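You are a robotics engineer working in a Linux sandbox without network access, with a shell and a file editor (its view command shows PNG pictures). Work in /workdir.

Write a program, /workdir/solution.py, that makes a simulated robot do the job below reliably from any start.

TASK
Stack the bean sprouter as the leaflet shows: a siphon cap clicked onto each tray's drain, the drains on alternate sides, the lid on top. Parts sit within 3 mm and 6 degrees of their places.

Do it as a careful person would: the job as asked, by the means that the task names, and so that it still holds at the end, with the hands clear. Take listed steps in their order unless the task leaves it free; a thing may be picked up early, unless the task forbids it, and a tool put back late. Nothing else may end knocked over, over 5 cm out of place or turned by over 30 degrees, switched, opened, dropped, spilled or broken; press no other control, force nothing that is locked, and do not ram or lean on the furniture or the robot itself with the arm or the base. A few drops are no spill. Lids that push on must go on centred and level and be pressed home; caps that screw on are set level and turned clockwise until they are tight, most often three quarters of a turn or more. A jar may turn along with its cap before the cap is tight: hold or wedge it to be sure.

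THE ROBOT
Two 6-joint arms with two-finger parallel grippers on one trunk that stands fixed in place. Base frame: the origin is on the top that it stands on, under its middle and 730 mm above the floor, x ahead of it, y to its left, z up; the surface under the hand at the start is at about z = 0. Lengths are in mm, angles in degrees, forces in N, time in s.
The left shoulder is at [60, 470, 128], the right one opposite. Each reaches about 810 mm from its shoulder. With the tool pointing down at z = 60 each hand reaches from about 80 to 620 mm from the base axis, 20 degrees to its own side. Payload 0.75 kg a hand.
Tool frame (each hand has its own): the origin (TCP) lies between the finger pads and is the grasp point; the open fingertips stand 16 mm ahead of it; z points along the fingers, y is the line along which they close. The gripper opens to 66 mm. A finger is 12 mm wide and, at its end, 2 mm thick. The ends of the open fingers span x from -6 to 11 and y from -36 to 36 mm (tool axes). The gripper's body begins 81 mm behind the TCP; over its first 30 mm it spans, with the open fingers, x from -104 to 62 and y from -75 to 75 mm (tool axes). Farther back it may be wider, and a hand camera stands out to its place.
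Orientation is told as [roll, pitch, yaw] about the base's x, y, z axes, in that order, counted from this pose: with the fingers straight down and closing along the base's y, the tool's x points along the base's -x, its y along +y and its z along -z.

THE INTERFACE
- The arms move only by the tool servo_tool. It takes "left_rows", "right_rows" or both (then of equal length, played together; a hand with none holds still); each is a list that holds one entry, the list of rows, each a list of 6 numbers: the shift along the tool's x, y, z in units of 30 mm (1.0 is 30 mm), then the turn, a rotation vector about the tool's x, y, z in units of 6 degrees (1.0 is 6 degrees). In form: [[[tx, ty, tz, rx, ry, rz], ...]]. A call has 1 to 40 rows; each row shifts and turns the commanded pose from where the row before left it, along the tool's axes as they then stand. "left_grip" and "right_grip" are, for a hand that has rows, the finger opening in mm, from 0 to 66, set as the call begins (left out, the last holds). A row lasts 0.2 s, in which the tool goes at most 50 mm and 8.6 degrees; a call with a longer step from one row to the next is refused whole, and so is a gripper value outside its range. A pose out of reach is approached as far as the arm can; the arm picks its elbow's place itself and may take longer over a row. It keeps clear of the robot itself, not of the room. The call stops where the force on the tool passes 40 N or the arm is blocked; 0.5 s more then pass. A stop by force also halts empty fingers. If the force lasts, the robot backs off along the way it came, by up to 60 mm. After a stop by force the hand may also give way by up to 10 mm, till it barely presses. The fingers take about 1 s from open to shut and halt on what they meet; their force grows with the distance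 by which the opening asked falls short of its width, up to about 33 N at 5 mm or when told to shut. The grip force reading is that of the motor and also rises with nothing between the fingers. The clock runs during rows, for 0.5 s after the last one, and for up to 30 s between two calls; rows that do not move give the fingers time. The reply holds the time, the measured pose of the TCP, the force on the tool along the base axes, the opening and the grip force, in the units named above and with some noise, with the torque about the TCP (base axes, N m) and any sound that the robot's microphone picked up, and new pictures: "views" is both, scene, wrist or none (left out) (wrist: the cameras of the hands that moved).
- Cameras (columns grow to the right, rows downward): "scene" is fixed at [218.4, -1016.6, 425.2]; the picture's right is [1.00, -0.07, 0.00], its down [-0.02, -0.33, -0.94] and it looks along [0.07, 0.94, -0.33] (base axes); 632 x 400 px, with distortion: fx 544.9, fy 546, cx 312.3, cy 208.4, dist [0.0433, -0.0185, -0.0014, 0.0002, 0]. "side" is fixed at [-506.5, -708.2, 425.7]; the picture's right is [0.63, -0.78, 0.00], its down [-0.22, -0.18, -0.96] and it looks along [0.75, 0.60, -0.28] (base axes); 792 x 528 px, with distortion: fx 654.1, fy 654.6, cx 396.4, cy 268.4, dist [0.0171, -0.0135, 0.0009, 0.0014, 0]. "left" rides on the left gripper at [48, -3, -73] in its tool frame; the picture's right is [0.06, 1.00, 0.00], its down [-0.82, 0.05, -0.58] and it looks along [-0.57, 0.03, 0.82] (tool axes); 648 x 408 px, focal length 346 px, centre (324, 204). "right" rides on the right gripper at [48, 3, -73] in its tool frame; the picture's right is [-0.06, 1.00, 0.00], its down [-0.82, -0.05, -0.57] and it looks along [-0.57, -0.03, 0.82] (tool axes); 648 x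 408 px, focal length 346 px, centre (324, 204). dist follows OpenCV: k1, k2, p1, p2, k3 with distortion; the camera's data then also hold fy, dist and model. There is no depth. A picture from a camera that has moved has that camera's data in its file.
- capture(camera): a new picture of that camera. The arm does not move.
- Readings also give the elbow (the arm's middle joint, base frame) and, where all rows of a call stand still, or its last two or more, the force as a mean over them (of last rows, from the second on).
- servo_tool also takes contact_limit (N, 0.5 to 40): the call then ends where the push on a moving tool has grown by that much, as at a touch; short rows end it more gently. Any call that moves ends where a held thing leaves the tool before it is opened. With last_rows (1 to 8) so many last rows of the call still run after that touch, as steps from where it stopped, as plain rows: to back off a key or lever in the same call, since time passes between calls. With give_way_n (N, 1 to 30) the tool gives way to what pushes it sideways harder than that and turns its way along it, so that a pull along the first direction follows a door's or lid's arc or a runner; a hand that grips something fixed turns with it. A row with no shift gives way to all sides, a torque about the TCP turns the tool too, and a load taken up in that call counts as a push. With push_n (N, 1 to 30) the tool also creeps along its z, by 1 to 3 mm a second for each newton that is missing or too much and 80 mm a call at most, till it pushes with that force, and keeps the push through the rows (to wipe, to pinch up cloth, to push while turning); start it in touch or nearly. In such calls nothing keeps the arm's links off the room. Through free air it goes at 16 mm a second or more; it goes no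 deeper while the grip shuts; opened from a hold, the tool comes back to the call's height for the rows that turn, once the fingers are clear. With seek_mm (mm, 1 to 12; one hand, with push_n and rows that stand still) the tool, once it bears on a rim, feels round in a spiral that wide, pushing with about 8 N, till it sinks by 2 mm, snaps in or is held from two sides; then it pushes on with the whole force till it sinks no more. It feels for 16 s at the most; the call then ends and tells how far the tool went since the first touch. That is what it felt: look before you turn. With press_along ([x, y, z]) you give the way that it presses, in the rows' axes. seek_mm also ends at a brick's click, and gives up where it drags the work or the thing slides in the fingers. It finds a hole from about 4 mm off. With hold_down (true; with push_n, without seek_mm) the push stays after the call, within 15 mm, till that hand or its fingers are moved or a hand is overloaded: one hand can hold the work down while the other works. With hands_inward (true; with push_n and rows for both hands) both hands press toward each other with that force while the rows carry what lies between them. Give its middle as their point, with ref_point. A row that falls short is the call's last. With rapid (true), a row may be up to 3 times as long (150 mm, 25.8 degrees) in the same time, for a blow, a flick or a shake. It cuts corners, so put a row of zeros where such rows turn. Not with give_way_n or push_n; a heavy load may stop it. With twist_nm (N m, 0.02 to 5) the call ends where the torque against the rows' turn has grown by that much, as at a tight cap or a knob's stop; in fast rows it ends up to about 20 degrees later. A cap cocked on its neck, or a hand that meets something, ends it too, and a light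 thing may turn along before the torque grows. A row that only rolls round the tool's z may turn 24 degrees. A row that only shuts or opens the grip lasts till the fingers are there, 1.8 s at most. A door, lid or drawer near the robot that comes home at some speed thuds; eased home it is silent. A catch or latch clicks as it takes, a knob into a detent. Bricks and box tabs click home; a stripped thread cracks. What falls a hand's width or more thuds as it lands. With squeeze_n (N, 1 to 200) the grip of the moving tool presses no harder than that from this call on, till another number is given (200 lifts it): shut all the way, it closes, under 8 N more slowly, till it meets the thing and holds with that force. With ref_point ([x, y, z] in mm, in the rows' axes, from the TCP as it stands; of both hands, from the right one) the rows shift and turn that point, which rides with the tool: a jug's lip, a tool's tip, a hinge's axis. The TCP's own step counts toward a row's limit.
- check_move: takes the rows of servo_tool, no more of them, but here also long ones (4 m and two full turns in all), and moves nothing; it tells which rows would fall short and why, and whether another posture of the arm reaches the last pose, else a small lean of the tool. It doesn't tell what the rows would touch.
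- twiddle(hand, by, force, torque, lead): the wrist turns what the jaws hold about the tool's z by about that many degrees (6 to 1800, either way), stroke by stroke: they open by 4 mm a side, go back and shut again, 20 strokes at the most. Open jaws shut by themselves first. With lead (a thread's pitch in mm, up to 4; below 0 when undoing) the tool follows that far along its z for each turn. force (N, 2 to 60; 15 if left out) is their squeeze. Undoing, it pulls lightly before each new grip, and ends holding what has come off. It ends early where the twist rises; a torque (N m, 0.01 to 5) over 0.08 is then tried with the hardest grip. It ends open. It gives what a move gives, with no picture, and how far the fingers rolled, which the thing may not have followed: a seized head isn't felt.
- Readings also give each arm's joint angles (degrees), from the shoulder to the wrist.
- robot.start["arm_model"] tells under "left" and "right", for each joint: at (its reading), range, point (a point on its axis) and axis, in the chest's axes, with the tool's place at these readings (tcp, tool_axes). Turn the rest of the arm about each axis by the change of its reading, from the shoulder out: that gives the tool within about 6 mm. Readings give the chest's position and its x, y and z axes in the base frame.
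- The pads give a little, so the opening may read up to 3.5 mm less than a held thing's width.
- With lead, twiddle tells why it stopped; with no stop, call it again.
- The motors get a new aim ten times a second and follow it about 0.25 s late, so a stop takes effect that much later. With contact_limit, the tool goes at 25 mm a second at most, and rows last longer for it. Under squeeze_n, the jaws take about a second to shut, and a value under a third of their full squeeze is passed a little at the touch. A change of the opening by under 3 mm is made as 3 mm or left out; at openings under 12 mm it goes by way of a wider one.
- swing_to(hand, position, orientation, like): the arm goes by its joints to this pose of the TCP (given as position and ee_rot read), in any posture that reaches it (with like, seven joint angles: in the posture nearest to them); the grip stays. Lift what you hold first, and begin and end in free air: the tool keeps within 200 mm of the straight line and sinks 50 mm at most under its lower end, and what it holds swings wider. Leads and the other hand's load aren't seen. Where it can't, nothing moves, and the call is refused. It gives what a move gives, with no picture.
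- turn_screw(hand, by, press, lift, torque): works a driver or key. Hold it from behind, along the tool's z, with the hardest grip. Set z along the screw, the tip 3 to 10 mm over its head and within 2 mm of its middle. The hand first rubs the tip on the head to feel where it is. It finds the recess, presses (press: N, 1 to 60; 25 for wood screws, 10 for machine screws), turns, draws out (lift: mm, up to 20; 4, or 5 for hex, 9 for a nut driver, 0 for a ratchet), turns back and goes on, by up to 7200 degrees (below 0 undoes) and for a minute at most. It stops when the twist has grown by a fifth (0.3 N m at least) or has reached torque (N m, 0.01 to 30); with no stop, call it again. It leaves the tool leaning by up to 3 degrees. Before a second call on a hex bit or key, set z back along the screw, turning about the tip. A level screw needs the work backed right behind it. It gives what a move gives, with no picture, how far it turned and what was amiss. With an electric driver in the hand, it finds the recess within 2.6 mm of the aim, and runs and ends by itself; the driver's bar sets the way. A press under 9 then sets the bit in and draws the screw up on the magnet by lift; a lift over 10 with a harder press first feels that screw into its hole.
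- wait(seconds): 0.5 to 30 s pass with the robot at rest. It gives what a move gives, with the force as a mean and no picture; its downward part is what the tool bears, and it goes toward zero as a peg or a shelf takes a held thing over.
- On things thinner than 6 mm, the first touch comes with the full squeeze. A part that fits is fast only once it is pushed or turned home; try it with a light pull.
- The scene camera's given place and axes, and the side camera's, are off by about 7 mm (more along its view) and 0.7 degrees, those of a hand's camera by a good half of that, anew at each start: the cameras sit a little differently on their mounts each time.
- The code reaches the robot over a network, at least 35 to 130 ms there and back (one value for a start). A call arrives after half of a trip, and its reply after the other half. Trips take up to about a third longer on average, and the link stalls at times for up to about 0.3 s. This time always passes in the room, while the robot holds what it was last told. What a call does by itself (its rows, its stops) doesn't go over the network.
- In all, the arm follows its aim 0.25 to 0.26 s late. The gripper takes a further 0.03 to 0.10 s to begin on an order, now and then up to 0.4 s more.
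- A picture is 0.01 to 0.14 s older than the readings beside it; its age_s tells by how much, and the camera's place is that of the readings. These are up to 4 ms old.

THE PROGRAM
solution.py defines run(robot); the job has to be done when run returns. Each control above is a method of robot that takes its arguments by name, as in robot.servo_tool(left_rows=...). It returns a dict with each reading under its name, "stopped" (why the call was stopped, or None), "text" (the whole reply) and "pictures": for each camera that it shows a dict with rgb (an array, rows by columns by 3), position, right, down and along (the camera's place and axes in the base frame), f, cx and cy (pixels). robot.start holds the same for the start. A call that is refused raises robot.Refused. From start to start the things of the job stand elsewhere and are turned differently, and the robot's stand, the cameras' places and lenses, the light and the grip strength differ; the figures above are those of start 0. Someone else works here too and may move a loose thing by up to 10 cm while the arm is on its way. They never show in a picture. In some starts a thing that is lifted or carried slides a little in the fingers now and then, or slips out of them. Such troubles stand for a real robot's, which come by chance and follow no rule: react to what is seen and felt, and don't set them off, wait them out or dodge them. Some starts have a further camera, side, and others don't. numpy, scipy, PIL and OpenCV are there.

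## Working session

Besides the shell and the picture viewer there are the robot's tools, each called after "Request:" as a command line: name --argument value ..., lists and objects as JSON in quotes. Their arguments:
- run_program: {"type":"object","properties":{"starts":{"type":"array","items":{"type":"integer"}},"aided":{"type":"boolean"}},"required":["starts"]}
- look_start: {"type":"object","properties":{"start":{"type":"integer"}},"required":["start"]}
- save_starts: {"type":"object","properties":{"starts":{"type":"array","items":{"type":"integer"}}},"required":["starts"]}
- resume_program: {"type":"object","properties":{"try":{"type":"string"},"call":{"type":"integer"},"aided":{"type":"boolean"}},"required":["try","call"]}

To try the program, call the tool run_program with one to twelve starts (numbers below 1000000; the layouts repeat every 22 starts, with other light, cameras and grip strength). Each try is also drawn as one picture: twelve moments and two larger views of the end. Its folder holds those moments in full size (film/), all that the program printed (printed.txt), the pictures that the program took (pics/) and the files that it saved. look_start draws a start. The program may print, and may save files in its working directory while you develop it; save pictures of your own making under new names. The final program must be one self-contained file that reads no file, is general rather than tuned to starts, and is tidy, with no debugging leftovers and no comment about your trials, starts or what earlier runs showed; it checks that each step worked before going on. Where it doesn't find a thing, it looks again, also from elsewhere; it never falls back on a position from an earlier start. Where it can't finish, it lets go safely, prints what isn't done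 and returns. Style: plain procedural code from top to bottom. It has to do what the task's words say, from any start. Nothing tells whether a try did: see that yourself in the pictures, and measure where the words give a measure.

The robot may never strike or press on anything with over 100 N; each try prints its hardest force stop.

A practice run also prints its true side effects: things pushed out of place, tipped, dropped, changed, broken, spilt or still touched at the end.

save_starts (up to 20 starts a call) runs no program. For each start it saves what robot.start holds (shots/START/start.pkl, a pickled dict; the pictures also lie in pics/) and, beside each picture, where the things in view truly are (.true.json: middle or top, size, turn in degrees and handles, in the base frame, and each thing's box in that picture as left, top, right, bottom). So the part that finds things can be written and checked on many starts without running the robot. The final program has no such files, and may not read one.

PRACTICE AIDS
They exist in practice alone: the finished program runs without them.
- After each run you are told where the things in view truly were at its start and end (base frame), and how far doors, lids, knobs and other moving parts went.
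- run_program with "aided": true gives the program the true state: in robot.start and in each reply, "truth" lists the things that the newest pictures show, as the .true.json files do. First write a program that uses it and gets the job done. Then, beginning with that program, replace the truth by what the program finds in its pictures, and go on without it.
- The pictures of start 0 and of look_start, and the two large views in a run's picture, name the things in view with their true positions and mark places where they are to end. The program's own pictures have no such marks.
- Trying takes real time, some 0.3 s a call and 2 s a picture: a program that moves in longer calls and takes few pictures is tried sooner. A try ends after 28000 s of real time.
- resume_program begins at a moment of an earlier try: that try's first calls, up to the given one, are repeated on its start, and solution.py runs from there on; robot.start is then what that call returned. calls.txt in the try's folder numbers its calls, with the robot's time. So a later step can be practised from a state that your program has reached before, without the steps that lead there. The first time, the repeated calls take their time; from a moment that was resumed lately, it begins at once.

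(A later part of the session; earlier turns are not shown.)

```bash
cd /workdir && ls src tools && wc -l src/*.py && cat src/p6_steps.py
```

```text
src:
dev.py
p1_arm.py
p2_plan.py
p3_vision.py
p4_survey.py
p4b_caps.py
p5_move.py
p6_steps.py
x_cap.py
x_lid.py
x_nest.py
x_press.py
x_probe.py
x_slip.py
x_straight.py
x_survey.py
x_sysid.py

tools:
b2.py
base0.py
base1.py
build.py
cal_extract.py
cal_fit.py
cal_geo.py
cal_geo2.py
calls.py
capv.py
data.py
ed.py
edge_var.py
ev_bare.py
ev_bore.py
ev_cache.py
ev_cap.py
ev_caps.py
ev_hover.py
ev_look.py
ev_obs.py
ev_plan.py
ev_press.py
ev_shear.py
ev_survey.py
ev_survey_cache.py
finger_fit.py
fit_self.py
fric.py
glob_cal.py
harness.py
jit.py
jit2.py
kin0.py
kin1.py
lay2.py
layouts.py
lint.py
mk.sh
mont.py
ov.py
overlay.py
show.py
stiff.py
tune_obs.py
v0.py
v1.py
    44 src/dev.py
   278 src/p1_arm.py
   190 src/p2_plan.py
   336 src/p3_vision.py
   149 src/p4_survey.py
   100 src/p4b_caps.py
   223 src/p5_move.py
   676 src/p6_steps.py
    30 src/x_cap.py
     6 src/x_lid.py
    65 src/x_nest.py
    15 src/x_press.py
    19 src/x_probe.py
    30 src/x_slip.py
    18 src/x_straight.py
    36 src/x_survey.py
    25 src/x_sysid.py
  2240 total


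# ---------------------------------------------------------------- looking for things

SURVEY = [(380, -390, -20, 15, 360), (370, -420, -90, 20, 350), (190, -390, -120, 25, 340), (260, -200, -90, 20, 330),
          (400, -120, 10, 15, 330), (300, -30, 20, 30, 360), (330, -180, 45, 25, 360), (230, 0, 90, 30, 350),
          (240, -10, 150, 25, 330), (160, -160, 180, 20, 340), (310, -370, 130, 10, 330)]


def views_from(hand, poses):
    """Pictures from those of the poses to which there is a free way."""
    views = []
    for pose in poses:
        if find_way(hand, pose):
            go(hand, pose)
            views.append(look(hand))
    go(hand, park(hand))
    return views


def sweep(hand, turned=0):
    """Pictures of this hand's half of the table."""
    side = SIDE[hand]
    return views_from(hand, [view_pose(hand, (x, y * side, 20), bearing * side + turned, slant, distance)
                             for x, y, bearing, slant, distance in SURVEY])


def views_round(hand, place):
    """Pictures of a place from three sides."""
    poses = [pose for pose, _, _ in viewpoints(hand, place, (15, 30), 340, obstacles(hand), 12)]
    chosen = sorted(poses, key=lambda pose: travel(hand, pose))[:1]
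    while 0 < len(chosen) < 3:
        chosen.append(max(poses, key=lambda pose: min(np.linalg.norm(pose - other) for other in chosen)))
    return views_from(hand, chosen)


def look_at(hand, target, slants, distance, cost=lambda sight: 0):
    """A picture of the target from the viewpoint that is best for the cost, a free sight and the way to it."""
    boxes, options = obstacles(hand), []
    for pose, _, _ in viewpoints(hand, target, slants, distance, boxes):
        sight = unit(carry(pose, MOUNT[hand][:3, 3]) - target)
        blocked = max(0, 11 - distances(target + np.arange(27, distance, 4)[:, None] * sight, boxes).min())
        options.append((cost(sight) + 100 * blocked + travel(hand, pose) + whim(40), pose))
    if not options:
        raise Retry('the %s hand has no room to look' % hand)
    go(hand, min(options, key=lambda option: option[0])[1])
    return look(hand)


def nearer_hand(place):
    return 'left' if place[1] > 0 else 'right'


def loose_caps():
    return [name for name in where if name.startswith('cap')]


def tidy(pose):
    """A cap's pose with a small lean taken for a fault of the eye."""
    axis = pose[:3, 2]
    return cap_frame(pose[:3, 3], posture(pose) * UP if posture(pose) else unit(axis * [1, 1, abs(axis[2]) > .17]))


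def note_caps(views):
    """Notes the caps in the views that are not known yet. True if all are known then."""
    for place in red_places(views):
        names = [name for name in ('cap0', 'cap1', 'cap2') if name not in where]
        known = [where[name][:3, 3] for name in loose_caps()] + [carry(where[name], DRAIN) for name in capped]
        if len(known) < 3 and all(np.linalg.norm((place - other)[:2]) > 15 for other in known):
            found = fit_cap(views, place)
            if found and all(np.linalg.norm(found[0][:3, 3] - other) > 15 for other in known):
                where[names[0]] = tidy(found[0])
    return len(loose_caps()) + len(capped) >= 3


def move_stack(pose):
    """Notes a new place for the stack, from the pose of its top part."""
    change = level(pose, 0) @ inverse(level(where[stack[-1]], 0))
    for name in stack:
        where[name] = change @ where[name]


def note_box(views, name):
    """Notes a tray's, the dish's or the lid's new pose, on the table or on the stack. True if the views show it."""
    old = where[name]
    area = (np.linalg.norm(GRID[..., :2] - old[:2, 3], axis=2) < 260).astype(np.float32)
    for other in ('dish', 'lid'):
        area = blank_out(area, where[other], 75, 55) if name in ('dish', 'lid') and other != name else area
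    heights = [old[2, 3]] if name in stack else [0, 15, where[stack[-1]][2, 3] + TOP[stack[-1]]]
    score, _, fits = max((find_box(views, name, area, (20, 20, 8, 8, 8, 10), z) for z in heights), key=lambda f: f[0])
    if not fits:
        return False
    pose = facing(max(fits, key=merit)['pose'], old)
    if name in TRAYS and name not in capped and sprout_side(views, name, pose) < 0:
        pose = pose @ turn(2, 180)
    note('found', name, pose[:3, 3], heading(pose[:3, 0]), lean(pose), score)
    if name in stack:
        move_stack(pose)
    else:
        where[name] = level(pose, 0) if lean(pose) < 4 and pose[2, 3] < 6 else pose
    return True


def find_again(name):
    """Looks for a lost thing round its last place, then all over the table."""
    place = where[name][:3, 3]
    hand, views = nearer_hand(place - [0, 60 * name.startswith('cap'), 0]), []
    if name.startswith('cap'):
        del where[name]
    for stage in range(3):
        views += views_round(hand, place + 10 * UP) if stage == 0 else sweep(hand if stage == 1 else OTHER[hand])
        if name == 'rack':
            return note_rack(views, np.linalg.norm(GRID - place, axis=2) < 200)
        if note_box(views, name) if name in TOP else note_caps(views):
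            return None
    if name in TOP and name not in stack:
        raise GiveUp('the %s is nowhere to be seen' % name)
    return None


def miss(name):
    """Gives the present step up, as a thing is not where it should be."""
    lost.append(name)
    raise Retry('%s is not where it was' % name)


def expect_nothing_moved():
    if lost:
        raise Retry('%s has moved' % lost[0])


def survey(_):
    views = []
    for turned in (0, 15):
        views += sweep('left', turned) + sweep('right', turned)
        where.clear()
        make_sense_of(views)
        missing = [name for name in TOP if name not in where]
        if not missing and note_caps(views):
            break
    lost.clear()
    if missing:
        raise GiveUp('not found: ' + ', '.join(missing))


# ---------------------------------------------------------------- taking and letting go

def holds(hand):
    size = arm[hand]['size']
    return max(size - 4, .6) < opening(hand) < size + 2.5


def take(hand, name, grasp, width, size, pose):
    """Goes down from just above the grasp, shuts the fingers and lifts; pose is the thing's."""
    check(hand, settle(hand, raised(grasp, 22), 1.5, 3))
    slide(hand, raised(grasp, 2), width)
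    check(hand, settle(hand, grasp, 1.2, 3))
    set_grip(hand, 0)
    arm[hand].update(size=size, width=width)
    note('grip', name, opening(hand), to_steps(inverse(grasp) @ tool(hand))[:3])
    if not holds(hand):
        miss(name)
    where[name] = pose
    arm[hand].update(load=name, held=inverse(tool(hand)) @ pose)
    slide(hand, raised(tool(hand), 25))


def let_go(hand, width, height=40):
    where[arm[hand]['load']] = tool(hand) @ arm[hand]['held']
    arm[hand]['load'] = None
    set_grip(hand, width)
    slide(hand, raised(tool(hand), height))


def put_down(hand, goal):
    """Sets the load down from just above its goal."""
    name, pose = arm[hand]['load'], goal @ inverse(arm[hand]['held'])
    slide(hand, over(hand, pose, 8))
    lower(hand, pose[2, 3] - 1)
    let_go(hand, min(arm[hand]['width'], opening(hand) + 18), 35)
    where[name] = shift(*where[name][:2, 3] - goal[:2, 3], 0) @ goal


def drop_off(hand):
    """Lowers the load onto whatever is below it and lets go."""
    name, boxes = arm[hand]['load'], obstacles(hand)
    points, depth = carry(tool(hand), np.vstack([load_points(hand), hand_points(opening(hand))])), 0
    while min(distances(points - depth * UP, boxes).min(), points[:, 2].min() - depth) > 1:
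        depth += 1
    follow(hand, line(hand, tool(hand), raised(tool(hand), -depth)), 8.)
    lost.append(name)
    let_go(hand, min(opening(hand) + 18, 66))


def clear_hand(hand):
    """Puts back what the hand holds, or notes it as lost where it fell, and parks the hand."""
    state, name = arm[hand], arm[hand]['load']
    if name:
        set_grip(hand, 0)
        spins = range(0, 360, 30) if name.startswith('cap') else [0]
        goals = (shift(*where[name][:3, 3]) @ turn(2, spin) @ shift(*-where[name][:3, 3]) @ where[name] for spin in spins)
        goal = next((goal for goal in goals if find_way(hand, raised(goal, 30) @ inverse(state['held']))), None)
        if not holds(hand):
            where[name], state['load'] = level(tool(hand) @ state['held'], 0), None
            lost.append(name)
        elif goal is None:
            drop_off(hand)
        else:
            go(hand, raised(goal, 30) @ inverse(state['held']), 20.)
            put_down(hand, goal)
    if np.linalg.norm(tool(hand)[:3, 3] - park(hand)[:3, 3]) > 25:
        if state['grip'] == 0 and opening(hand) > .6:
            set_grip(hand, min(opening(hand) + 14, 66))
        go(hand, park(hand))
    if state['grip'] < 66:
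        set_grip(hand, 66)


# ---------------------------------------------------------------- trays and lid

def seats_of(name):
    """A tray's drain has to be on the other side than the one below. The first goes the way round that suits all."""
    pose = seat(name, where[BELOW[name]])
    if name != 'green':
        return [pose @ turn(2, 180)] + [pose] * (name == 'lid')

    def ease(first):
        layers = [raised(first, 40 * k) @ turn(2, 180 * k) for k in range(3)]
        scores = [plan_carry(nearer_hand(where[tray][:3, 3]), tray, [layers[k]], dict(zip(TRAYS[:k], layers)))[0]
                  for k, tray in enumerate(TRAYS)]
        stretch = np.linalg.norm(carry(layers[2], DRAIN)[:2] - [60, -470])
        return sum(scores) + 2 * min(scores) - max(0, stretch - 480) / 3

    return [max((pose, pose @ turn(2, 180)), key=ease)]


def plan_box(name):
    """Looks at a tray or the lid. Gives the hand, the grasp and the seat for it."""
    seats, hand = seats_of(name), nearer_hand(where[name][:3, 3])
    hand = max(HANDS, key=lambda other: plan_carry(other, name, seats)[0] + 8 * (other == hand))
    view = look_at(hand, where[name][:3, 3] + 20 * UP, (15, 30), 310)
    fit = fit_outline(view, name, where[name], (15, 15, .3 if where[name][2, 3] < 3 else 2, .5, .5, 8), (45, 24, 12, 6))
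    if not fit or fit['match'] < .5:
        miss(name)
    note('look', name, to_steps(inverse(where[name]) @ fit['pose']), round(fit['match'], 2), round(fit['whole'], 2), '%.1f' % sprout_side([view], name, fit['pose']))
    where[name] = fit['pose']
    if name in TRAYS and sprout_side([view], name, fit['pose']) < -.5:
        where[name] = where[name] @ turn(2, 180)
    expect_nothing_moved()
    score, grasp, goal = plan_carry(hand, name, seats)
    if grasp is None:
        raise Retry('no grasp takes the %s to its seat' % name)
    note('plan', hand, '%.0f' % score, (grasp @ PAD)[:3, 3], '%.0f' % lean(grasp @ DOWN))
    return hand, grasp, goal


def take_box(hand, name, grasp):
    go(hand, raised(where[name] @ grasp, 45))
    fit = fit_outline(look(hand), name, where[name], (8, 8, 2, 1, 1, 4), (20, 10, 6))
    note('above', fit and (to_steps(inverse(where[name]) @ fit['pose']), round(fit['match'], 2), round(fit['whole'], 2)))
    if not fit or fit['match'] < .4 or np.linalg.norm(fit['pose'][:3, 3] - where[name][:3, 3]) > 9:
        miss(name)
    expect_nothing_moved()
    take(hand, name, where[name] @ grasp, 40 if name == 'lid' else 34, 16 if name == 'lid' else 3, where[name])


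def watch_pose(eye, name, holder):
    """Where the idle hand goes to see the other one, whose tool is at the holder's pose, set a part on the stack."""
    lower_pose = where[BELOW[name]]
    target = lower_pose[:3, 3] + 40 * UP
    other_hand = np.vstack([carry(raised(holder, z), hand_points(40)) for z in (0, 45)])

    def cost(viewpoint):
        pose, bearing, slant = viewpoint
        beside = np.abs(carry(inverse(lower_pose) @ pose, MOUNT[eye][:3, 3])[:2]) - [75, 55]
        grazing = np.clip(np.minimum(beside + 20, 65 - beside), 0, 25).sum()
        room = distances(other_hand, as_boxes(arm_boxes(eye, pose))).min()
        behind = abs(wrap(bearing - heading(holder[:3, 3] - target))) * (name != 'lid')
        return (grazing + behind / 8 + abs(slant - 45) / 2 + max(0, 15 - in_range(solve(eye, pose)))
                + 2 * max(0, 30 - room) + whim(4))

    options = viewpoints(eye, target, (35, 45, 55), 320, obstacles(eye, other_at=holder), 33 if name == 'lid' else 27)
    pose = next((pose for pose, _, _ in sorted(options, key=cost)[:6] if find_way(eye, pose)), None)
    if pose is None:
        raise Retry('the %s hand has no room to watch' % eye)
    return pose


def wiggle(hand, goal, radius):
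    """Takes the load round its goal in a spiral that dies away."""
    share = np.linspace(0, 1, 41)[1:]
    sizes = radius * np.minimum(1, np.minimum(4 * share, 2.2 * (1 - share)))
    path = [goal @ shift(size * np.cos(angle), size * np.sin(angle), 0) @ turn(2, .3 * size * np.sin(angle * 5 / 3))
            for size, angle in zip(sizes, 8 * np.pi * share)]
    check(hand, follow(hand, [solve(hand, pose @ inverse(arm[hand]['held'])) for pose in path], 2.))


def gap(goal, pose):
    """How far the highest corner stands above its seat, or the middle beside it."""
    off = inverse(goal) @ pose
    return max(carry(off, ring(75, 55, 5, 0, 2))[:, 2].max(), np.linalg.norm(off[:2, 3]) - 1)


def fit_part(view, name, guess):
    """The pose of a tray or the lid that may be tilted; None if the picture does not show it near the guess."""
    if name == 'lid':
        fit = fit_lid(view, guess, (6, 6, 6, 3, 3, 3))
    else:
        fit = fit_outline(view, name, guess, (6, 6, 6, 3, 3, 3), (40, 24, 12, 6))
    note('  part', fit and (to_steps(inverse(DEV['goal']) @ fit['pose']), round(fit['match'], 2), 'gap %.1f' % gap(DEV['goal'], fit['pose'])))
    return fit['pose'] if fit and fit['match'] > .4 else None


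def watch(hand):
    """The pose of this hand's load as the other hand's camera sees it."""
    state = arm[hand]
    pose = fit_part(look(OTHER[hand]), state['load'], tool(hand) @ state['held'])
    if pose is None or not holds(hand):
< truncated lines 405-415 >
...ch(hand)
    expect_nothing_moved()
    check(hand, lower(hand, (goal @ inverse(state['held']))[2, 3] - 1))
    for radius, most in ((3, 2.2), (5, 3.5), (6, 4.3)):
        if gap(goal, watch(hand)) < most:
            return
        wiggle(hand, raised(goal, -1), radius)
    if gap(goal, watch(hand)) > 4.3:
        raise Retry('the %s does not go into its seat' % state['load'])


def stack_middle(view):
    """The lid's pose straight above the lowest parts of the stack."""
    fits = [fit_outline(view, name, where[name], (5, 5, .05, .02, .02, 1), (12, 6)) for name in ('green', 'dish')]
    note('  base', [f and (f['pose'][:2, 3], round(f['match'], 2)) for f in fits], shear())
    places = [fit['pose'][:3, 3] for fit in fits if fit] or [where['green'][:3, 3]]
    return level(shift(*np.mean(places, 0) - where['orange'][:3, 3]) @ where['orange'], seat('lid', where['orange'])[2, 3])


def straighten(hand):
    """Each seat has some play. Swaying the lid, just clear of its seat, about the stack's middle lines the trays up."""
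    state, eye = arm[hand], OTHER[hand]
    middle = stack_middle(look(eye))
    for _ in range(3):
        set_grip(hand, 0)
        middle = facing(middle, watch(hand))
        for sway in (2.5, -2, 0):
            check(hand, settle(hand, middle @ shift(sway, sway, 2) @ inverse(state['held']), .7, 6, .4))
        set_grip(hand, 26)
        view = look(eye)
        middle, lid = facing(stack_middle(view), middle), fit_part(view, 'lid', middle)
        note('  off', lid is not None and (lid - middle)[:3, 3])
        if lid is None or np.linalg.norm((lid - middle)[:2, 3]) < 1.3:
            break
    return middle


def covered(name):
    """Whether something lies on this part of the stack."""
    return name in stack and any(where[other][2, 3] > where[name][2, 3] + 20 for other in TOP
                                 if np.linalg.norm((where[other] - where[name])[:2, 3]) < 70)


def stack_up(name):
    """Sets a tray or the lid on the stack, while the other hand's camera guides it and checks its seat."""
    free_caps()
    hand, grasp, goal = plan_box(name)
    eye, below = OTHER[hand], BELOW[name]
    go(eye, watch_pose(eye, name, goal @ grasp))
    take_box(hand, name, grasp)
    DEV['tag'] = 'ref ' + name
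    fit = fit_outline(look(eye), below, where[below], (8, 8, 3, .15, .15, 5))
    DEV['tag'] = 'set ' + name
    if not fit or fit['match'] < (.2 if covered(below) else .4):
        miss(below)
    note('ref', to_steps(inverse(where[below]) @ fit['pose']), round(fit['match'], 2), round(fit['whole'], 2))
    goal = DEV['goal'] = facing(seat(name, fit['pose']), goal)
    move_stack(fit['pose'])
    go(hand, raised(goal, 32) @ inverse(arm[hand]['held']))
    watch(hand)
    nest(hand, goal)
    if name == 'lid':
        goal = straighten(hand)
    let_go(hand, 40 if name == 'lid' else 26)
    DEV['tag'] = 'after ' + name
    pose = fit_part(look(eye), name, where[name])
    DEV['tag'] = ''
    if pose is None or gap(goal, pose) > 4.3:
        miss(name)
    where[name] = facing(seat(name, where[below]), goal)
    stack.append(name)
    move_stack(pose)


# ---------------------------------------------------------------- caps

def inspect_cap(name):
    """Looks at a cap's end from close by, to be sure of its place and of where its mouth is."""
    pose = where[name]
    view = look_at(nearer_hand(pose[:3, 3] - [0, 60, 0]), pose[:3, 3], (25, 40, 52), 200,
                   lambda sight: -600 * min(abs(sight @ pose[:3, 2]), .8))
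    fits = cap_fits([view], pose)
    if not fits:
        miss(name)
    seen, vote = blend(fits, pose, (3, 3, 3, 4, 4, 4)), bore_vote(fits[0])
    note('inspect', name, pose[:3, 3], to_steps(inverse(pose) @ seen), 'vote %.2f' % vote, round(fits[0]['match'], 2))
    where[name] = tidy(cap_frame(seen[:3, 3], seen[:3, 2] * (-1 if vote < 0 else 1)))
    expect_nothing_moved()


def take_cap(hand, name, width, grasp, cap):
    set_grip(hand, width)
    go(hand, raised(grasp, 35))
    fits = cap_fits([look(hand)], cap)
    seen = blend(fits, cap, (3, 3, 3, 5, 5, 5))
    note('above cap', seen[:3, 3] - cap[:3, 3], 'axis %.0f' % lean(inverse(cap) @ seen), fits and ('vote %.2f' % bore_vote(fits[0]), round(fits[0]['match'], 2)))
    if not fits or lean(inverse(cap) @ seen) > 12 or bore_vote(fits[0]) < -.5:
        miss(name)
    expect_nothing_moved()
    move = shift(*seen[:3, 3] - cap[:3, 3])
    take(hand, name, move @ grasp, width, 23 if abs(grasp[:3, 1] @ cap[:3, 2]) > .7 else 18, move @ cap)


def see_held_cap(hand):
    """A picture from the hand, by which the cap's pose between the fingers is brought up to date."""
    state, view = arm[hand], look(hand)
    if not holds(hand):
        raise Retry('the cap has left the fingers')
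    for pivot in (0, 25, -25):
        guess = tool_of(view) @ PAD @ turn(1, pivot) @ inverse(PAD) @ state['held']
        fit = fit_outline(view, 'cap', guess, (3, .5, 3, 1, 8, 1), (24, 12, 6, 4))
        note('  in hand', pivot, fit and (to_steps(inverse(state['held']) @ state['mount'] @ fit['seen']), round(fit['match'], 2), round(fit['whole'], 2)))
        if fit and fit['match'] > .5:
            state['held'] = state['mount'] @ fit['seen']
            break
    return view


def cap_edge(view):
    """The picture row at which the held cap's top ends between the fingers."""
    state = arm[view['hand']]
    middle = project(view, carry(inverse(state['mount']) @ state['held'], CAP_LENGTH / 2 * UP))
    red = pixels(mask_of(view, 'cap'), middle + np.stack(np.meshgrid(np.arange(-5, 6.), np.arange(60.)), -1))
    return middle[1] + red.mean(1).sum()


def move_cap(hand, name, width, grasp, cap, goal):
    take_cap(hand, name, width, grasp, cap)
    go(hand, raised(goal, 30) @ inverse(arm[hand]['held']), 20.)
    DEV['tag'] = 'put'
    see_held_cap(hand)
    DEV['tag'] = ''
    expect_nothing_moved()
    put_down(hand, goal)
    where[name] = tidy(where[name])


def see_drain(view, tray):
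    """Notes the stack's place from a picture that shows a part of the top tray, and gives the top of its drain."""
    if arm[view['hand']]['load']:
        hide(view, mask_of(view, 'open'), load_points(view['hand']))
    fit = fit_outline(view, tray, where[tray], (8, 8, 2, .5, .5, 3), (40, 20, 10, 6))
    note('  tray', fit and (to_steps(inverse(where[tray]) @ fit['pose']), round(fit['match'], 2), round(fit['whole'], 2)))
    if not fit or fit['match'] < .4:
        miss(tray)
    offset = hole_offset(view, fit['pose'])
    note('  hole', offset)
    pose = fit['pose'] if offset is None else fit['pose'] @ shift(*offset)
    move_stack(pose)
    return carry(pose, DRAIN)


def slip_on(tray):
    """Slips the held cap over the tray's drain and lets go."""
    state, name, lifted = arm['right'], arm['right']['load'], tool('right')
    mouth, edge = shift(0, 0, -CAP_LENGTH / 2), None
    for aside in ((0, 0), (0, 0), (0, 0), (2, 0), (-2, 0), (0, 2), (0, -2)):
        if edge is None:
            DEV['tag'] = 'lifted'
            edge = cap_edge(see_held_cap('right'))
            room, goal = best_spin(where[tray] @ shift(*DRAIN), state['held'], obstacles('right'))
            note('  spin', '%.0f' % room, '%.0f' % lean(goal @ inverse(state['held']) @ DOWN))
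            if room < 2:
                raise Retry('the cap has turned in the fingers')
            go('right', raised(goal, 55) @ inverse(state['held'] @ mouth))
        DEV['tag'] = 'hover ' + tray
        view = look('right')
        DEV['tag'] = 'slip ' + tray
        note('  edge %.1f' % (cap_edge(view) - edge))
        if abs(cap_edge(view) - edge) > 4 or not holds('right'):
            go('right', lifted)
            edge = None
            continue
        goal[:3, 3] = see_drain(view, tray)
        expect_nothing_moved()
        pose = goal @ shift(*aside, 0) @ inverse(state['held'] @ mouth)
        slide('right', raised(pose, 10))
        check('right', settle('right', over('right', pose, 6), .8, 16, .25))
        note('  aim', (tool('right') @ state['held'] @ mouth)[:3, 3] - goal[:3, 3], cap_truth(tray))
        stopped = lower('right', pose[2, 3] - 6)
        for _ in range(2):
            if not stopped and tool('right')[2, 3] > pose[2, 3] - 7:
                stopped = bear_down('right', 4)
        note('  low', (tool('right') @ state['held'] @ mouth)[:3, 3] - goal[:3, 3], cap_truth(tray))
        if tool('right')[2, 3] < pose[2, 3] - 5:
            capped.append(tray)
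            state['load'] = None
            del where[name]
            set_grip('right', 28)
            return slide('right', raised(tool('right'), 50))
        check('right', stopped)
        slide('right', raised(pose, 55))
    raise Retry('the cap does not go over the drain')


def next_move(name, placed=None):
    """Hand and plan of the move that brings a cap nearer to standing free on its mouth; None if there is none."""
    later = obstacles('right', [name], {'tower': where['dish']}, park('left'))
    for hand in ('right', 'left'):
        boxes = obstacles(hand, [name], placed, park(OTHER[hand]))
        plan = hand == 'right' and plan_standing(name, boxes, later) or plan_laying(hand, name, boxes, later)
        if plan:
            return hand, plan
    return None


def free_caps():
    """Moves the caps that the grown stack would wall in."""
    for name in loose_caps():
        if not next_move(name, {'tower': where['dish']}) and next_move(name):
            inspect_cap(name)
            move = next_move(name)
            if move:
                clear_hand(OTHER[move[0]])
                move_cap(move[0], name, *move[1])
            for hand in HANDS:
                clear_hand(hand)


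def bring_cap(tray):
    """Gets a loose cap to stand on its mouth, takes it from above and slips it over the tray's drain."""
    if not loose_caps():
        note_caps(sweep('right', 15) + sweep('left', 15))

    def ease(name):
        grasps = cap_grasps(name, [0, 20, -20], obstacles('right', [name]))
        in_tray = any(np.linalg.norm((where[name] - where[other])[:2, 3]) < 55 for other in TRAYS)
        return (grasps[0][0] if grasps else -20) + 100 * in_tray + 10 * posture(where[name])

    name = next((name for name in sorted(loose_caps(), key=ease, reverse=True)
                 if plan_fitting(name, tray, obstacles('right', [name])) or next_move(name)), None)
    if name is None:
        raise GiveUp('no loose cap is within reach')
    inspect_cap(name)
    for _ in range(4):
        plan = plan_fitting(name, tray, obstacles('right', [name], other_at=park('left')))
        move = ('right', plan) if plan else next_move(name)
        if not move:
            break
        clear_hand(OTHER[move[0]])
        if plan:
            take_cap('right', name, *plan)
            return slip_on(tray)
        move_cap(move[0], name, *move[1])
    raise Retry('there is no way to take the cap')


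def plan_press(tray):
    """The hand that presses the cap and its pose; the fingers have to be upright, or they would cock the cap."""
    options = []
    for hand in HANDS:
        boxes = obstacles(hand, other_at=park(OTHER[hand]))
        for bearing in range(0, 360, 15):
            pose = pinch(carry(where[tray], DRAIN) + 18 * UP, bearing, 0)
            room = min(room_for(hand, pose, 0, boxes, 55), 15)
            options += [(room - travel(hand, pose) / 15 + whim(2), hand, pose)] * bool(room > 2)
    if not options:
        raise Retry('no hand has room to press the cap')
    return max(options, key=lambda option: option[0])[1:]


def press_cap(tray):
    """Presses the cap on the drain home with the shut fingertips."""
    hand, pose = plan_press(tray)
    clear_hand(OTHER[hand])
    go(hand, raised(pose, 45))
    DEV['tag'] = 'press ' + tray
    view = look(hand)
    drain = see_drain(view, tray)
    top = drain + np.vstack([ring(r, r, r, 8) for r in (2, 4, 6)])
    red = pixels(mask_of(view, 'cap'), project(view, carry(inverse(camera_of(view)), top))).mean()
    note('  on drain', hand, red, cap_truth(tray))
    if red < .7:
        capped.remove(tray)
        name = next(name for name in ('cap0', 'cap1', 'cap2') if name not in where)
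        where[name] = shift(*drain)
        miss(name)
    pose = shift(*drain + 18 * UP - (pose @ PAD)[:3, 3]) @ pose
    slide(hand, raised(pose, 10), 0)
    check(hand, settle(hand, raised(pose, 6), 1.2, 6, .3))
    stopped = lower(hand, pose[2, 3] - 5)
    for depth in range(8):
        if stopped or 'snap' in ' '.join(sounds):
            break
        stopped = bear_down(hand, 4)
    note('  pressed', depth, (tool(hand) - pose)[:3, 3], set(sounds), reading[hand + '_contact_force'], reading['stopped'], cap_truth(tray))
    slide(hand, raised(pose, 45))
    DEV['tag'] = ''
    if 'snap' not in ' '.join(sounds):
        raise Retry('the cap has not clicked')


def fit_siphon(tray):
    if tray not in capped:
        sounds.clear()
        bring_cap(tray)
    press_cap(tray)


# ---------------------------------------------------------------- the job

def persist(step, name, tries=8):
    """Does a step, and begins it anew, with empty hands and all lost things found, when it goes wrong."""
    setbacks.clear()
    while len(setbacks) < tries:
        try:
            for hand in sorted(HANDS, key=lambda hand: (not find_way(hand, park(hand)), bool(arm[hand]['load']))):
                clear_hand(hand)
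            while lost:
                lost.sort(key=lambda other: other in stack)
                if lost[0] in where and not covered(lost[0]):
                    find_again(lost[0])
                lost[:] = [other for other in lost if other != lost[0]]
            return step(name)
        except (Retry, robot.Refused, np.linalg.LinAlgError, cv2.error) as trouble:
            print('Trying again: %s.' % trouble)
            setbacks.append(trouble)
    raise GiveUp('it went wrong %d times' % tries)


def withdraw(hand):
    """Empties the hand and takes it away, as far as that can be done."""
    for way_out in (clear_hand, drop_off, clear_hand):
        try:
            if way_out is clear_hand or arm[hand]['load']:
                way_out(hand)
        except (Retry, robot.Refused) as trouble:
            print('While letting go: %s.' % trouble)


def run(given):
    global robot
    robot = given
    begin_arms()
    steps = [('find the parts', survey, None)]
    for tray in TRAYS:
        steps += [('stack the %s tray' % tray, stack_up, tray), ('click a cap into the %s tray' % tray, fit_siphon, tray)]
    steps += [('put the lid on', stack_up, 'lid'), ('clear the hands', lambda _: None, None)]
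    for done, (_, step, name) in enumerate(steps):
        try:
            note('==', _)
            persist(step, name)
        except GiveUp as reason:
            for hand in HANDS:
                withdraw(hand)
            print('Giving up: %s. Not done: %s.' % (reason, '; '.join(words for words, _, _ in steps[done:])))
            return
    print('The sprouter is stacked.')
```

```bash
cd /workdir && cat src/p1_arm.py src/p2_plan.py
```

```text
"""Stacks the bean sprouter: three trays with their siphon caps on the dish, the lid on top.

Lengths are in mm and angles in degrees. Poses are 4 x 4 matrices in the base frame.
"""
import cv2
import numpy as np
from scipy.spatial.transform import Rotation

robot = None
HANDS = ('left', 'right')
OTHER = {'left': 'right', 'right': 'left'}
SIDE = {'left': -1, 'right': 1}
UP = np.array([0., 0., 1.])


class GiveUp(Exception):
    """The job cannot go on."""


class Retry(Exception):
    """A step did not work and has to be begun anew."""


# ---------------------------------------------------------------- geometry

def turn(axis, angle):
    """Pose that turns about the x (0), y (1) or z (2) axis."""
    c, s = np.cos(np.radians(angle)), np.sin(np.radians(angle))
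    i, j = (axis + 1) % 3, (axis + 2) % 3
    pose = np.eye(4)
    pose[i, i], pose[i, j], pose[j, i], pose[j, j] = c, -s, s, c
    return pose


def shift(x, y, z):
    pose = np.eye(4)
    pose[:3, 3] = x, y, z
    return pose


def inverse(pose):
    back = np.eye(4)
    back[:3, :3] = pose[:3, :3].T
    back[:3, 3] = -pose[:3, :3].T @ pose[:3, 3]
    return back


def carry(pose, points):
    return np.asarray(points, float) @ pose[:3, :3].T + pose[:3, 3]


def from_steps(steps):
    """Pose from a shift and a rotation vector."""
    pose = shift(*steps[:3])
    pose[:3, :3] = cv2.Rodrigues(np.radians(np.array(steps[3:], float)))[0]
    return pose


def to_steps(pose):
    return np.r_[pose[:3, 3], np.degrees(Rotation.from_matrix(pose[:3, :3]).as_rotvec())]


def from_axes(x, y, z, place):
    pose = shift(*place)
    u, _, v = np.linalg.svd(np.column_stack([x, y, z]))
    pose[:3, :3] = u @ v
    return pose


def unit(vector):
    return vector / (np.linalg.norm(vector, axis=-1, keepdims=True) + 1e-9)


def wrap(angle):
    return (angle + 180) % 360 - 180


def heading(vector):
    return np.degrees(np.arctan2(vector[1], vector[0]))


def lean(pose):
    return np.degrees(np.arccos(np.clip(pose[2, 2], -1, 1)))


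def level(pose, z):
    """The same pose, upright and at height z."""
    return shift(pose[0, 3], pose[1, 3], z) @ turn(2, heading(pose[:3, 0]))


# ---------------------------------------------------------------- the arms

DOWN = turn(1, 180)
PAD = shift(3, 0, 10)
FLANGE = shift(199.7, 0, 0) @ turn(1, -90) @ DOWN
JOINT_LOW = np.array([-150, -60, 24, -150, 14, -171])
JOINT_HIGH = np.array([150, 66, 165, 150, 122, 171])
FRICTION = np.array([.17, .55, .35, .17, .25, .15])
STIFFNESS = np.array([1., 4, 4, .3, .7, .3])
MOUNT = {hand: from_axes([-.0599 * s, .9982, 0], [-.8166, -.0489 * s, -.5752], [-.5741, -.0344 * s, .818],
                         [47.7, 2.9 * s, -73]) for hand, s in SIDE.items()}

reading, sounds = {}, []
arm = {hand: {'zero': np.zeros(6), 'sag': np.zeros(6), 'mount': MOUNT[hand], 'grip': 66, 'load': None, 'barred': []}
       for hand in HANDS}


def chain(hand, q):
    """Tool pose, and a point on and the axis of each joint."""
    waist = shift(60, -470 * SIDE[hand], 128) @ turn(2, q[0])
    elbow = waist @ turn(1, q[1]) @ shift(59.55, 0, 300) @ turn(1, q[2] - 90)
    wrist = elbow @ shift(300, 0, 0) @ turn(0, q[3]) @ turn(1, q[4])
    points = np.array([f[:3, 3] for f in (waist, waist, elbow, elbow, wrist, wrist)])
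    axes = np.array([UP, waist[:3, 1], waist[:3, 1], elbow[:3, 0], wrist[:3, 1], wrist[:3, 0]])
    return wrist @ turn(0, q[5]) @ FLANGE, points, axes


def forward(hand, q):
    return chain(hand, q)[0]


def solve(hand, pose):
    """Joint angles for a tool pose; the arm is stretched if the pose is too far."""
    d = pose[:3, 3] - 199.7 * pose[:3, 2] - [60, -470 * SIDE[hand], 128]
    upper, crank, span = np.hypot(59.55, 300), np.arctan2(59.55, 300), np.linalg.norm(d)
    at_shoulder = np.arccos(np.clip((upper ** 2 + span ** 2 - 300 ** 2) / (2 * upper * span), -1, 1))
    at_elbow = np.arccos(np.clip((upper ** 2 + 300 ** 2 - span ** 2) / (600 * upper), -1, 1))
    q = np.degrees([np.arctan2(d[1], d[0]), np.arctan2(np.hypot(d[0], d[1]), d[2]) - at_shoulder - crank,
                    np.pi - at_elbow + crank])
    m = (turn(2, q[0]) @ turn(1, q[1] + q[2] - 90))[:3, :3].T @ pose[:3, :3] @ FLANGE[:3, :3].T
    return np.r_[q, np.degrees([np.arctan2(m[1, 0], -m[2, 0]), np.arccos(np.clip(m[0, 0], -1, 1)),
                                np.arctan2(m[0, 1], m[0, 2])])]


def in_range(q):
    """Degrees left to the nearest joint limit."""
    return min((q - JOINT_LOW).min(), (JOINT_HIGH - q).min())


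def gravity(hand, q):
    """Torque of the arm's weight on each joint, in N m."""
    pose, points, axes = chain(hand, q)
    shoulder, elbow, wrist = points[::2]
    places = np.array([shoulder + .68 * (elbow - shoulder), elbow + .35 * (wrist - elbow),
                       elbow + .84 * (wrist - elbow), wrist + 47 * pose[:3, 2],
                       wrist + 118 * pose[:3, 2] - 12 * pose[:3, 0]])
    borne = np.triu(np.tile([.79, .32, .41, .11, .6], (6, 1)), -1)
    lever = borne @ places - borne.sum(1)[:, None] * points
    return 9.81e-3 * (lever[:, 0] * axes[:, 1] - lever[:, 1] * axes[:, 0])


def bend(hand, q):
    """True joint angles less those that the motors read."""
    return arm[hand]['zero'] + arm[hand]['sag'] * gravity(hand, q)


def to_motors(hand, q):
    return q - bend(hand, q - bend(hand, q))


def motors(hand):
    pose = shift(*reading[hand + '_position'])
    pose[:3, :3] = Rotation.from_euler('xyz', reading[hand + '_ee_rot'], degrees=True).as_matrix()
    return solve(hand, pose @ DOWN)


def joints(hand):
    q = motors(hand)
    return q + bend(hand, q)


def tool(hand):
    return forward(hand, joints(hand))


def opening(hand):
    return reading[hand + '_grip_width']


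def lead(hand, q, sense):
    """How far the command has to be ahead of joints that move in the given sense."""
    load = gravity(hand, q)[1]
    ahead = FRICTION * sense + arm[hand]['bias']
    ahead[1] += .08 * abs(load) * sense[1] + .8 - .18 * load
    return ahead


def begin_arms():
    reading.update(robot.start)
    for hand in HANDS:
        arm[hand].update(bias=np.zeros(6), sense=np.zeros(6))
        q = motors(hand)
        arm[hand]['command'] = forward(hand, q + lead(hand, q, np.zeros(6)))


def send(hand, poses, grip=None):
    """Commands a run of tool poses. Returns why the arm was stopped, or None."""
    state, rows, options = arm[hand], [], {}
    for pose in poses:
        step = to_steps(inverse(state['command']) @ pose)
        count = int(max(np.linalg.norm(step[:3]) / 45, np.linalg.norm(step[3:]) / 8)) + 1
        for left in range(count, 0, -1):
            step = to_steps(inverse(state['command']) @ pose) / left
            rows.append([float(v) for v in step / [30, 30, 30, 6, 6, 6]])
            state['command'] = state['command'] @ from_steps(step)
    if grip is not None:
        state['grip'] = options[hand + '_grip'] = float(grip)
    for first in range(0, len(rows), 40):
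        options[hand + '_rows'] = [rows[first:first + 40]]
        reading.update(robot.servo_tool(**options))
        sounds.append(str(reading.pop('heard', '')))
        if reading['stopped']:
            state.update(command=forward(hand, motors(hand)), bias=np.zeros(6))
            return reading['stopped']
        if 'out of reach' in reading['text']:
            state['bias'] = np.zeros(6)
            state['command'] = forward(hand, motors(hand) + lead(hand, motors(hand), state['sense']))
            return 'a pose was out of reach'
    return None


def follow(hand, path, speed=30., grip=None):
    """Moves through true joint positions, easing in and out; speed is in mm a row."""
    state = arm[hand]
    path = np.array([motors(hand)] + [to_motors(hand, q) for q in path])
    places = np.array([forward(hand, q)[:3, 3] for q in path])
    length = np.maximum(np.linalg.norm(np.diff(places, axis=0), axis=1), 4.5 * np.abs(np.diff(path, axis=0)).max(1))
    length = np.r_[0, np.cumsum(length + 1e-6)]
    share = np.linspace(0, 1, int(1.4 * length[-1] / speed) + 2)[1:]
    poses, last = [], path[0]
    for at in length[-1] * (share - .12 * np.sin(2 * np.pi * share)):
        q = np.array([np.interp(at, length, column) for column in path.T])
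        moves = np.abs(q - last) > .15
        state['sense'] = np.where(moves, np.sign(q - last), state['sense'])
        last = np.where(moves, q, last)
        poses.append(forward(hand, q + lead(hand, q, state['sense'])))
    return send(hand, poses + poses[-1:], grip)


def line(hand, start, end, step=12.):
    """Joint positions along a straight line between two tool poses."""
    rotation = to_steps(inverse(start) @ end)[3:]
    way = end[:3, 3] - start[:3, 3]
    count = int(max(np.linalg.norm(way) / step, np.linalg.norm(rotation) / 6)) + 1
    return [solve(hand, shift(*(way * share)) @ start @ from_steps(np.r_[0, 0, 0, rotation * share]))
            for share in np.linspace(0, 1, count + 1)[1:]]


def learn_lead(hand):
    """Takes note of how far the arm trails its command. The tool has to be in free air."""
    state, q = arm[hand], motors(hand)
    state['bias'] += solve(hand, state['command']) - q - lead(hand, q, state['sense'])


def settle(hand, pose, within, rounds, height=1.):
    """Works the friction's lag off, in free air, until pads and load are at the pose; height weighs an error in z."""
    state, goal = arm[hand], to_motors(hand, solve(hand, pose))
    points = np.vstack([PAD[:3, 3], load_points(hand)])
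    for _ in range(rounds):
        if np.linalg.norm((carry(tool(hand), points) - carry(pose, points)) * [1, 1, height], axis=1).max() < within:
            break
        error = goal - motors(hand)
        if np.abs(error).max() > 20:
            return 'it does not follow'
        active = np.abs(error) > [.08, .1, .1, .2, .2, .3]
        sense = np.where(active, np.sign(error), state['sense'])
        slack = lead(hand, goal, sense) - lead(hand, goal, state['sense'])
        command = solve(hand, state['command']) + error * [.7, 1, .9, .6, .6, .7] + slack * [.3, .85, .6, .2, .3, .2]
        state['sense'] = sense
        stopped = send(hand, [forward(hand, command)] * 2)
        if stopped:
            return stopped
    learn_lead(hand)
    return None


def set_grip(hand, width):
    return send(hand, [arm[hand]['command']] * 5, width)


# ---------------------------------------------------------------- the things and the room

TRAYS = ('green', 'yellow', 'orange')
BELOW = {'green': 'dish', 'yellow': 'green', 'orange': 'yellow', 'lid': 'orange'}
TOP = {'dish': 45., 'green': 46., 'yellow': 46., 'orange': 46., 'lid': 10.}
FOOT = 6.
FLOOR = 8.
DRAIN = np.array([45., 0., 25.])
CAP_RADIUS, CAP_LENGTH = 9., 23.

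where = {}
stack = ['dish']
capped = []
lost = []
setbacks = []
chance = np.random.default_rng(0)


def whim(size):
    """A random amount that grows with each setback, so that a step that went wrong is tried in another way."""
    return size * min(len(setbacks), 3) * chance.normal()


def box_points(low, high, spacing):
    """Points on the surface of a box."""
    ticks = [np.linspace(a, b, int((b - a) / spacing) + 2) for a, b in zip(low, high)]
    grid = np.stack(np.meshgrid(*ticks), -1).reshape(-1, 3)
    return grid[((grid == low) | (grid == high)).any(1)]


def solids(name):
    """A thing's boxes in its own frame, as (low corner, high corner, rounding)."""
    if name.startswith('cap'):
        return [((0, 0, -4), (0, 0, 4), 10)]
    if name == 'lid':
        return [((-75, -55, 0), (75, 55, 10), 0), ((-25, -8, 10), (25, 8, 30), 0)]
    if name == 'rack':
        return [((-70, -20, 0), (70, 20, 10), 0), ((-48, -3, 10), (48, 3, 17), 0)]
    if name == 'tower':
        return [((-75, -55, 0), (75, 55, 165), 6)]
    if name == 'leaflet':
        return [((-210, -96.5 + .73 * z, z), (210, 96.5, z + 15), 0) for z in range(0, 265, 15)]
    top = TOP[name]
    return [((-75, -55, 0), (75, 55, FLOOR), 0), ((-75, -55, 0), (-72, 55, top), 0), ((72, -55, 0), (75, 55, top), 0),
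            ((-75, -55, 0), (75, -52, top), 0), ((-75, 52, 0), (75, 55, top), 0)]


HAND_BODY = [((-30, -62, -111), (25, 62, -81), 0), ((-32, -30, -200), (27, 30, -111), 0),
             ((-104, -24, -145), (-30, 24, -96), 0), ((36, -14, -100), (62, 14, -72), 0)]
BODY_POINTS = np.vstack([box_points(low, high, 24) for low, high, _ in HAND_BODY])


def hand_points(width):
    """Points on the fingers and on the gripper's body, in the tool frame."""
    z = np.r_[np.arange(16, -40, -5.), -50, -60, -70, -81]
    back, front = np.maximum(-1.4 + .365 * (z - 16), -28), np.minimum(8.3 - .205 * (z - 16), 22)
    fingers = [np.column_stack([x, side * (width / 2 + y), z]) for side in (-1, 1) for x in (back, front)
               for y in (0 * z, 2.1 - .425 * (z - 16))]
    return np.vstack(fingers + [BODY_POINTS])


def rod(start, end, radius):
    along = unit(end - start)
    across = unit(np.cross(along, [.6, .8, .01]))
    pose = from_axes(along, across, np.cross(along, across), start)
    return pose, (0, 0, 0), (np.linalg.norm(end - start), 0, 0), radius


def as_boxes(boxes):
    """Axes, middles, half sizes and roundings of boxes that are given as (pose, low, high, rounding)."""
    poses, low, high, rounding = (np.array(column, float) for column in zip(*boxes))
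    middle = np.einsum('bij,bj->bi', poses[:, :3, :3], (low + high) / 2) + poses[:, :3, 3]
    return poses[:, :3, :3], middle, (high - low) / 2, rounding


def arm_boxes(hand, at=None):
    """An arm with its load and a margin; its tool may be thought elsewhere."""
    pose, points, _ = chain(hand, joints(hand) if at is None else solve(hand, at))
    boxes = [(pose, low, high, 25) for low, high, _ in HAND_BODY] + [(pose, (-10, -40, -81), (10, 40, 16), 25)]
    if arm[hand]['load']:
        boxes += [(pose @ arm[hand]['held'], *solid) for solid in solids(arm[hand]['load'])]
    return boxes + [rod(points[0], points[2], 70), rod(points[2], points[4], 55)]


def obstacles(hand, without=(), placed=None, other_at=None):
    """All that this hand has to keep clear of, but for the table. Things and the other tool may be thought elsewhere."""
    here = np.eye(4)
    boxes = [(here, (0, 0, 0), (0, 0, 20), 48), (here, (-30, 0, 0), (0, 0, 700), 25),
             (here, (-900, 580, 0), (900, 900, 900), 0)]
    for y in (-470, 470):
        boxes += [(shift(60, y, 0) @ turn(2, a), (-108, -62, 0), (108, 62, 88), 7) for a in (0, 60, 120)]
        boxes.append((here, (60, y, 0), (60, y, 165), 68))
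    boxes += arm_boxes(OTHER[hand], other_at)
    if 'leaflet' not in where:
        boxes += [(here, (390 + .73 * z, -330, z), (700, 330, z + 15), 0) for z in range(0, 265, 15)]
    for name, pose in {**where, **(placed or {})}.items():
        if name not in without and name not in (arm['left']['load'], arm['right']['load']):
            boxes += [(pose, *solid) for solid in solids(name)]
    return as_boxes(boxes)


def distances(points, boxes):
    """Distance from each point to the nearest box."""
    axes, middle, half, rounding = boxes
    beyond = np.abs((points[None] - middle[:, None]) @ axes) - half[:, None]
    outside = np.sqrt((np.maximum(beyond, 0) ** 2).sum(2))
    return (outside + np.minimum(beyond.max(2), 0) - rounding[:, None]).min(0)


def load_points(hand):
    name = arm[hand]['load']
    if name is None:
        return np.zeros((0, 3))
    points = [box_points(np.subtract(low, r), np.add(high, r), 22) for low, high, r in solids(name)]
    return carry(arm[hand]['held'], np.vstack(points))


def clearance(hand, path, boxes, shape, table=True, spare=0):
    """Least room that the arm and the points of its tool have along joint positions."""
    least, barred = 99., [q for q in arm[hand]['barred'] if np.abs(q - joints(hand)).max() > 9]
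    for q in path:
        if in_range(q) < spare or any(np.abs(q - other).max() < 6 for other in barred):
            return -50
        pose, points, _ = chain(hand, q)
        outline = carry(pose, shape)
        crank = points[0] + (turn(2, q[0]) @ turn(1, q[1]))[:3, 2] * 300
        links = np.vstack([crank, np.linspace(points[2], points[4], 7)])
        room = distances(np.vstack([links, outline]), boxes)
        room[:8] -= [42] + [35] * 7
        folded = distances(outline, (np.eye(3)[None], np.array([(points[0] + points[2]) / 2]),
                                     np.array([[0, 0, 60.]]), np.array([65.])))
        least = min(least, room.min(), folded.min(), outline[:, 2].min() if table else 99)
        if least < -20:
            break
    return least


def between(hand, start, end):
    """Joint positions from one to the other; a tray is kept level on the way."""
    path = list(np.linspace(start, end, int(np.abs(end - start).max() / 4) + 2)[1:])
    if arm[hand]['load'] in TRAYS:
        held = arm[hand]['held']
        trays = [forward(hand, q) @ held for q in path[:-1]]
        path[:-1] = [solve(hand, level(tray, tray[2, 3]) @ inverse(held)) for tray in trays]
    return path


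def find_way(hand, goal):
    """Joint positions that lead up, across and down to the goal, as low as there is room for; None if there are none."""
    boxes, shape = obstacles(hand), np.vstack([hand_points(max(arm[hand]['grip'], opening(hand))), load_points(hand)])

    def room(path):
        return clearance(hand, path, boxes, shape, spare=min(0, in_range(joints(hand)) - 1))

    def rise(pose):
        """The way straight up, as far as it is within reach and gets no tighter."""
        path = [solve(hand, pose)]
        least = min(16, room(path) - 2) if room(path) > 2 else -40
        for z in np.arange(15, 330 - pose[2, 3], 15):
            q = solve(hand, shift(0, 0, z) @ pose)
            if room([q]) < least:
                break
            path.append(q)
        return path

    def upto(path, z):
        return path[:1] + [q for q in path[1:] if forward(hand, q)[2, 3] < z]

    if room([solve(hand, goal)]) < 0:
        return None
    out, back = rise(tool(hand)), rise(goal)
    tries = [(z, None) for z in range(0, 360, 30)]
    tries += [(chance.uniform(100, 300), chance.normal([0, -10, 0, 0, 0, 0], [25, 18, 18, 15, 15, 30])) for _ in range(99)]
    for need in (16, 6, 0):
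        for z, detour in tries:
            up, down = upto(out, z), upto(back, z)[::-1]
            via = (up[-1] + down[0]) / 2 + (0 if detour is None else detour)
            over = up[-1:] + between(hand, up[-1], via) + between(hand, via, down[0])
            if np.abs(np.diff(over, axis=0)).max() < 25 and room(over) >= need:
                return up[1:] + over[1:] + down[1:]
    return None


def view_pose(hand, target, bearing, slant, distance, aim=20):
    """Tool pose from which the camera has the target just above the fingers; slant is counted from straight down."""
    sight = turn(2, bearing) @ turn(1, -slant)
    camera = np.asarray(target, float) + distance * sight[:3, 2]
    return shift(*camera) @ sight @ turn(1, aim) @ DOWN @ shift(*-MOUNT[hand][:3, 3])
```

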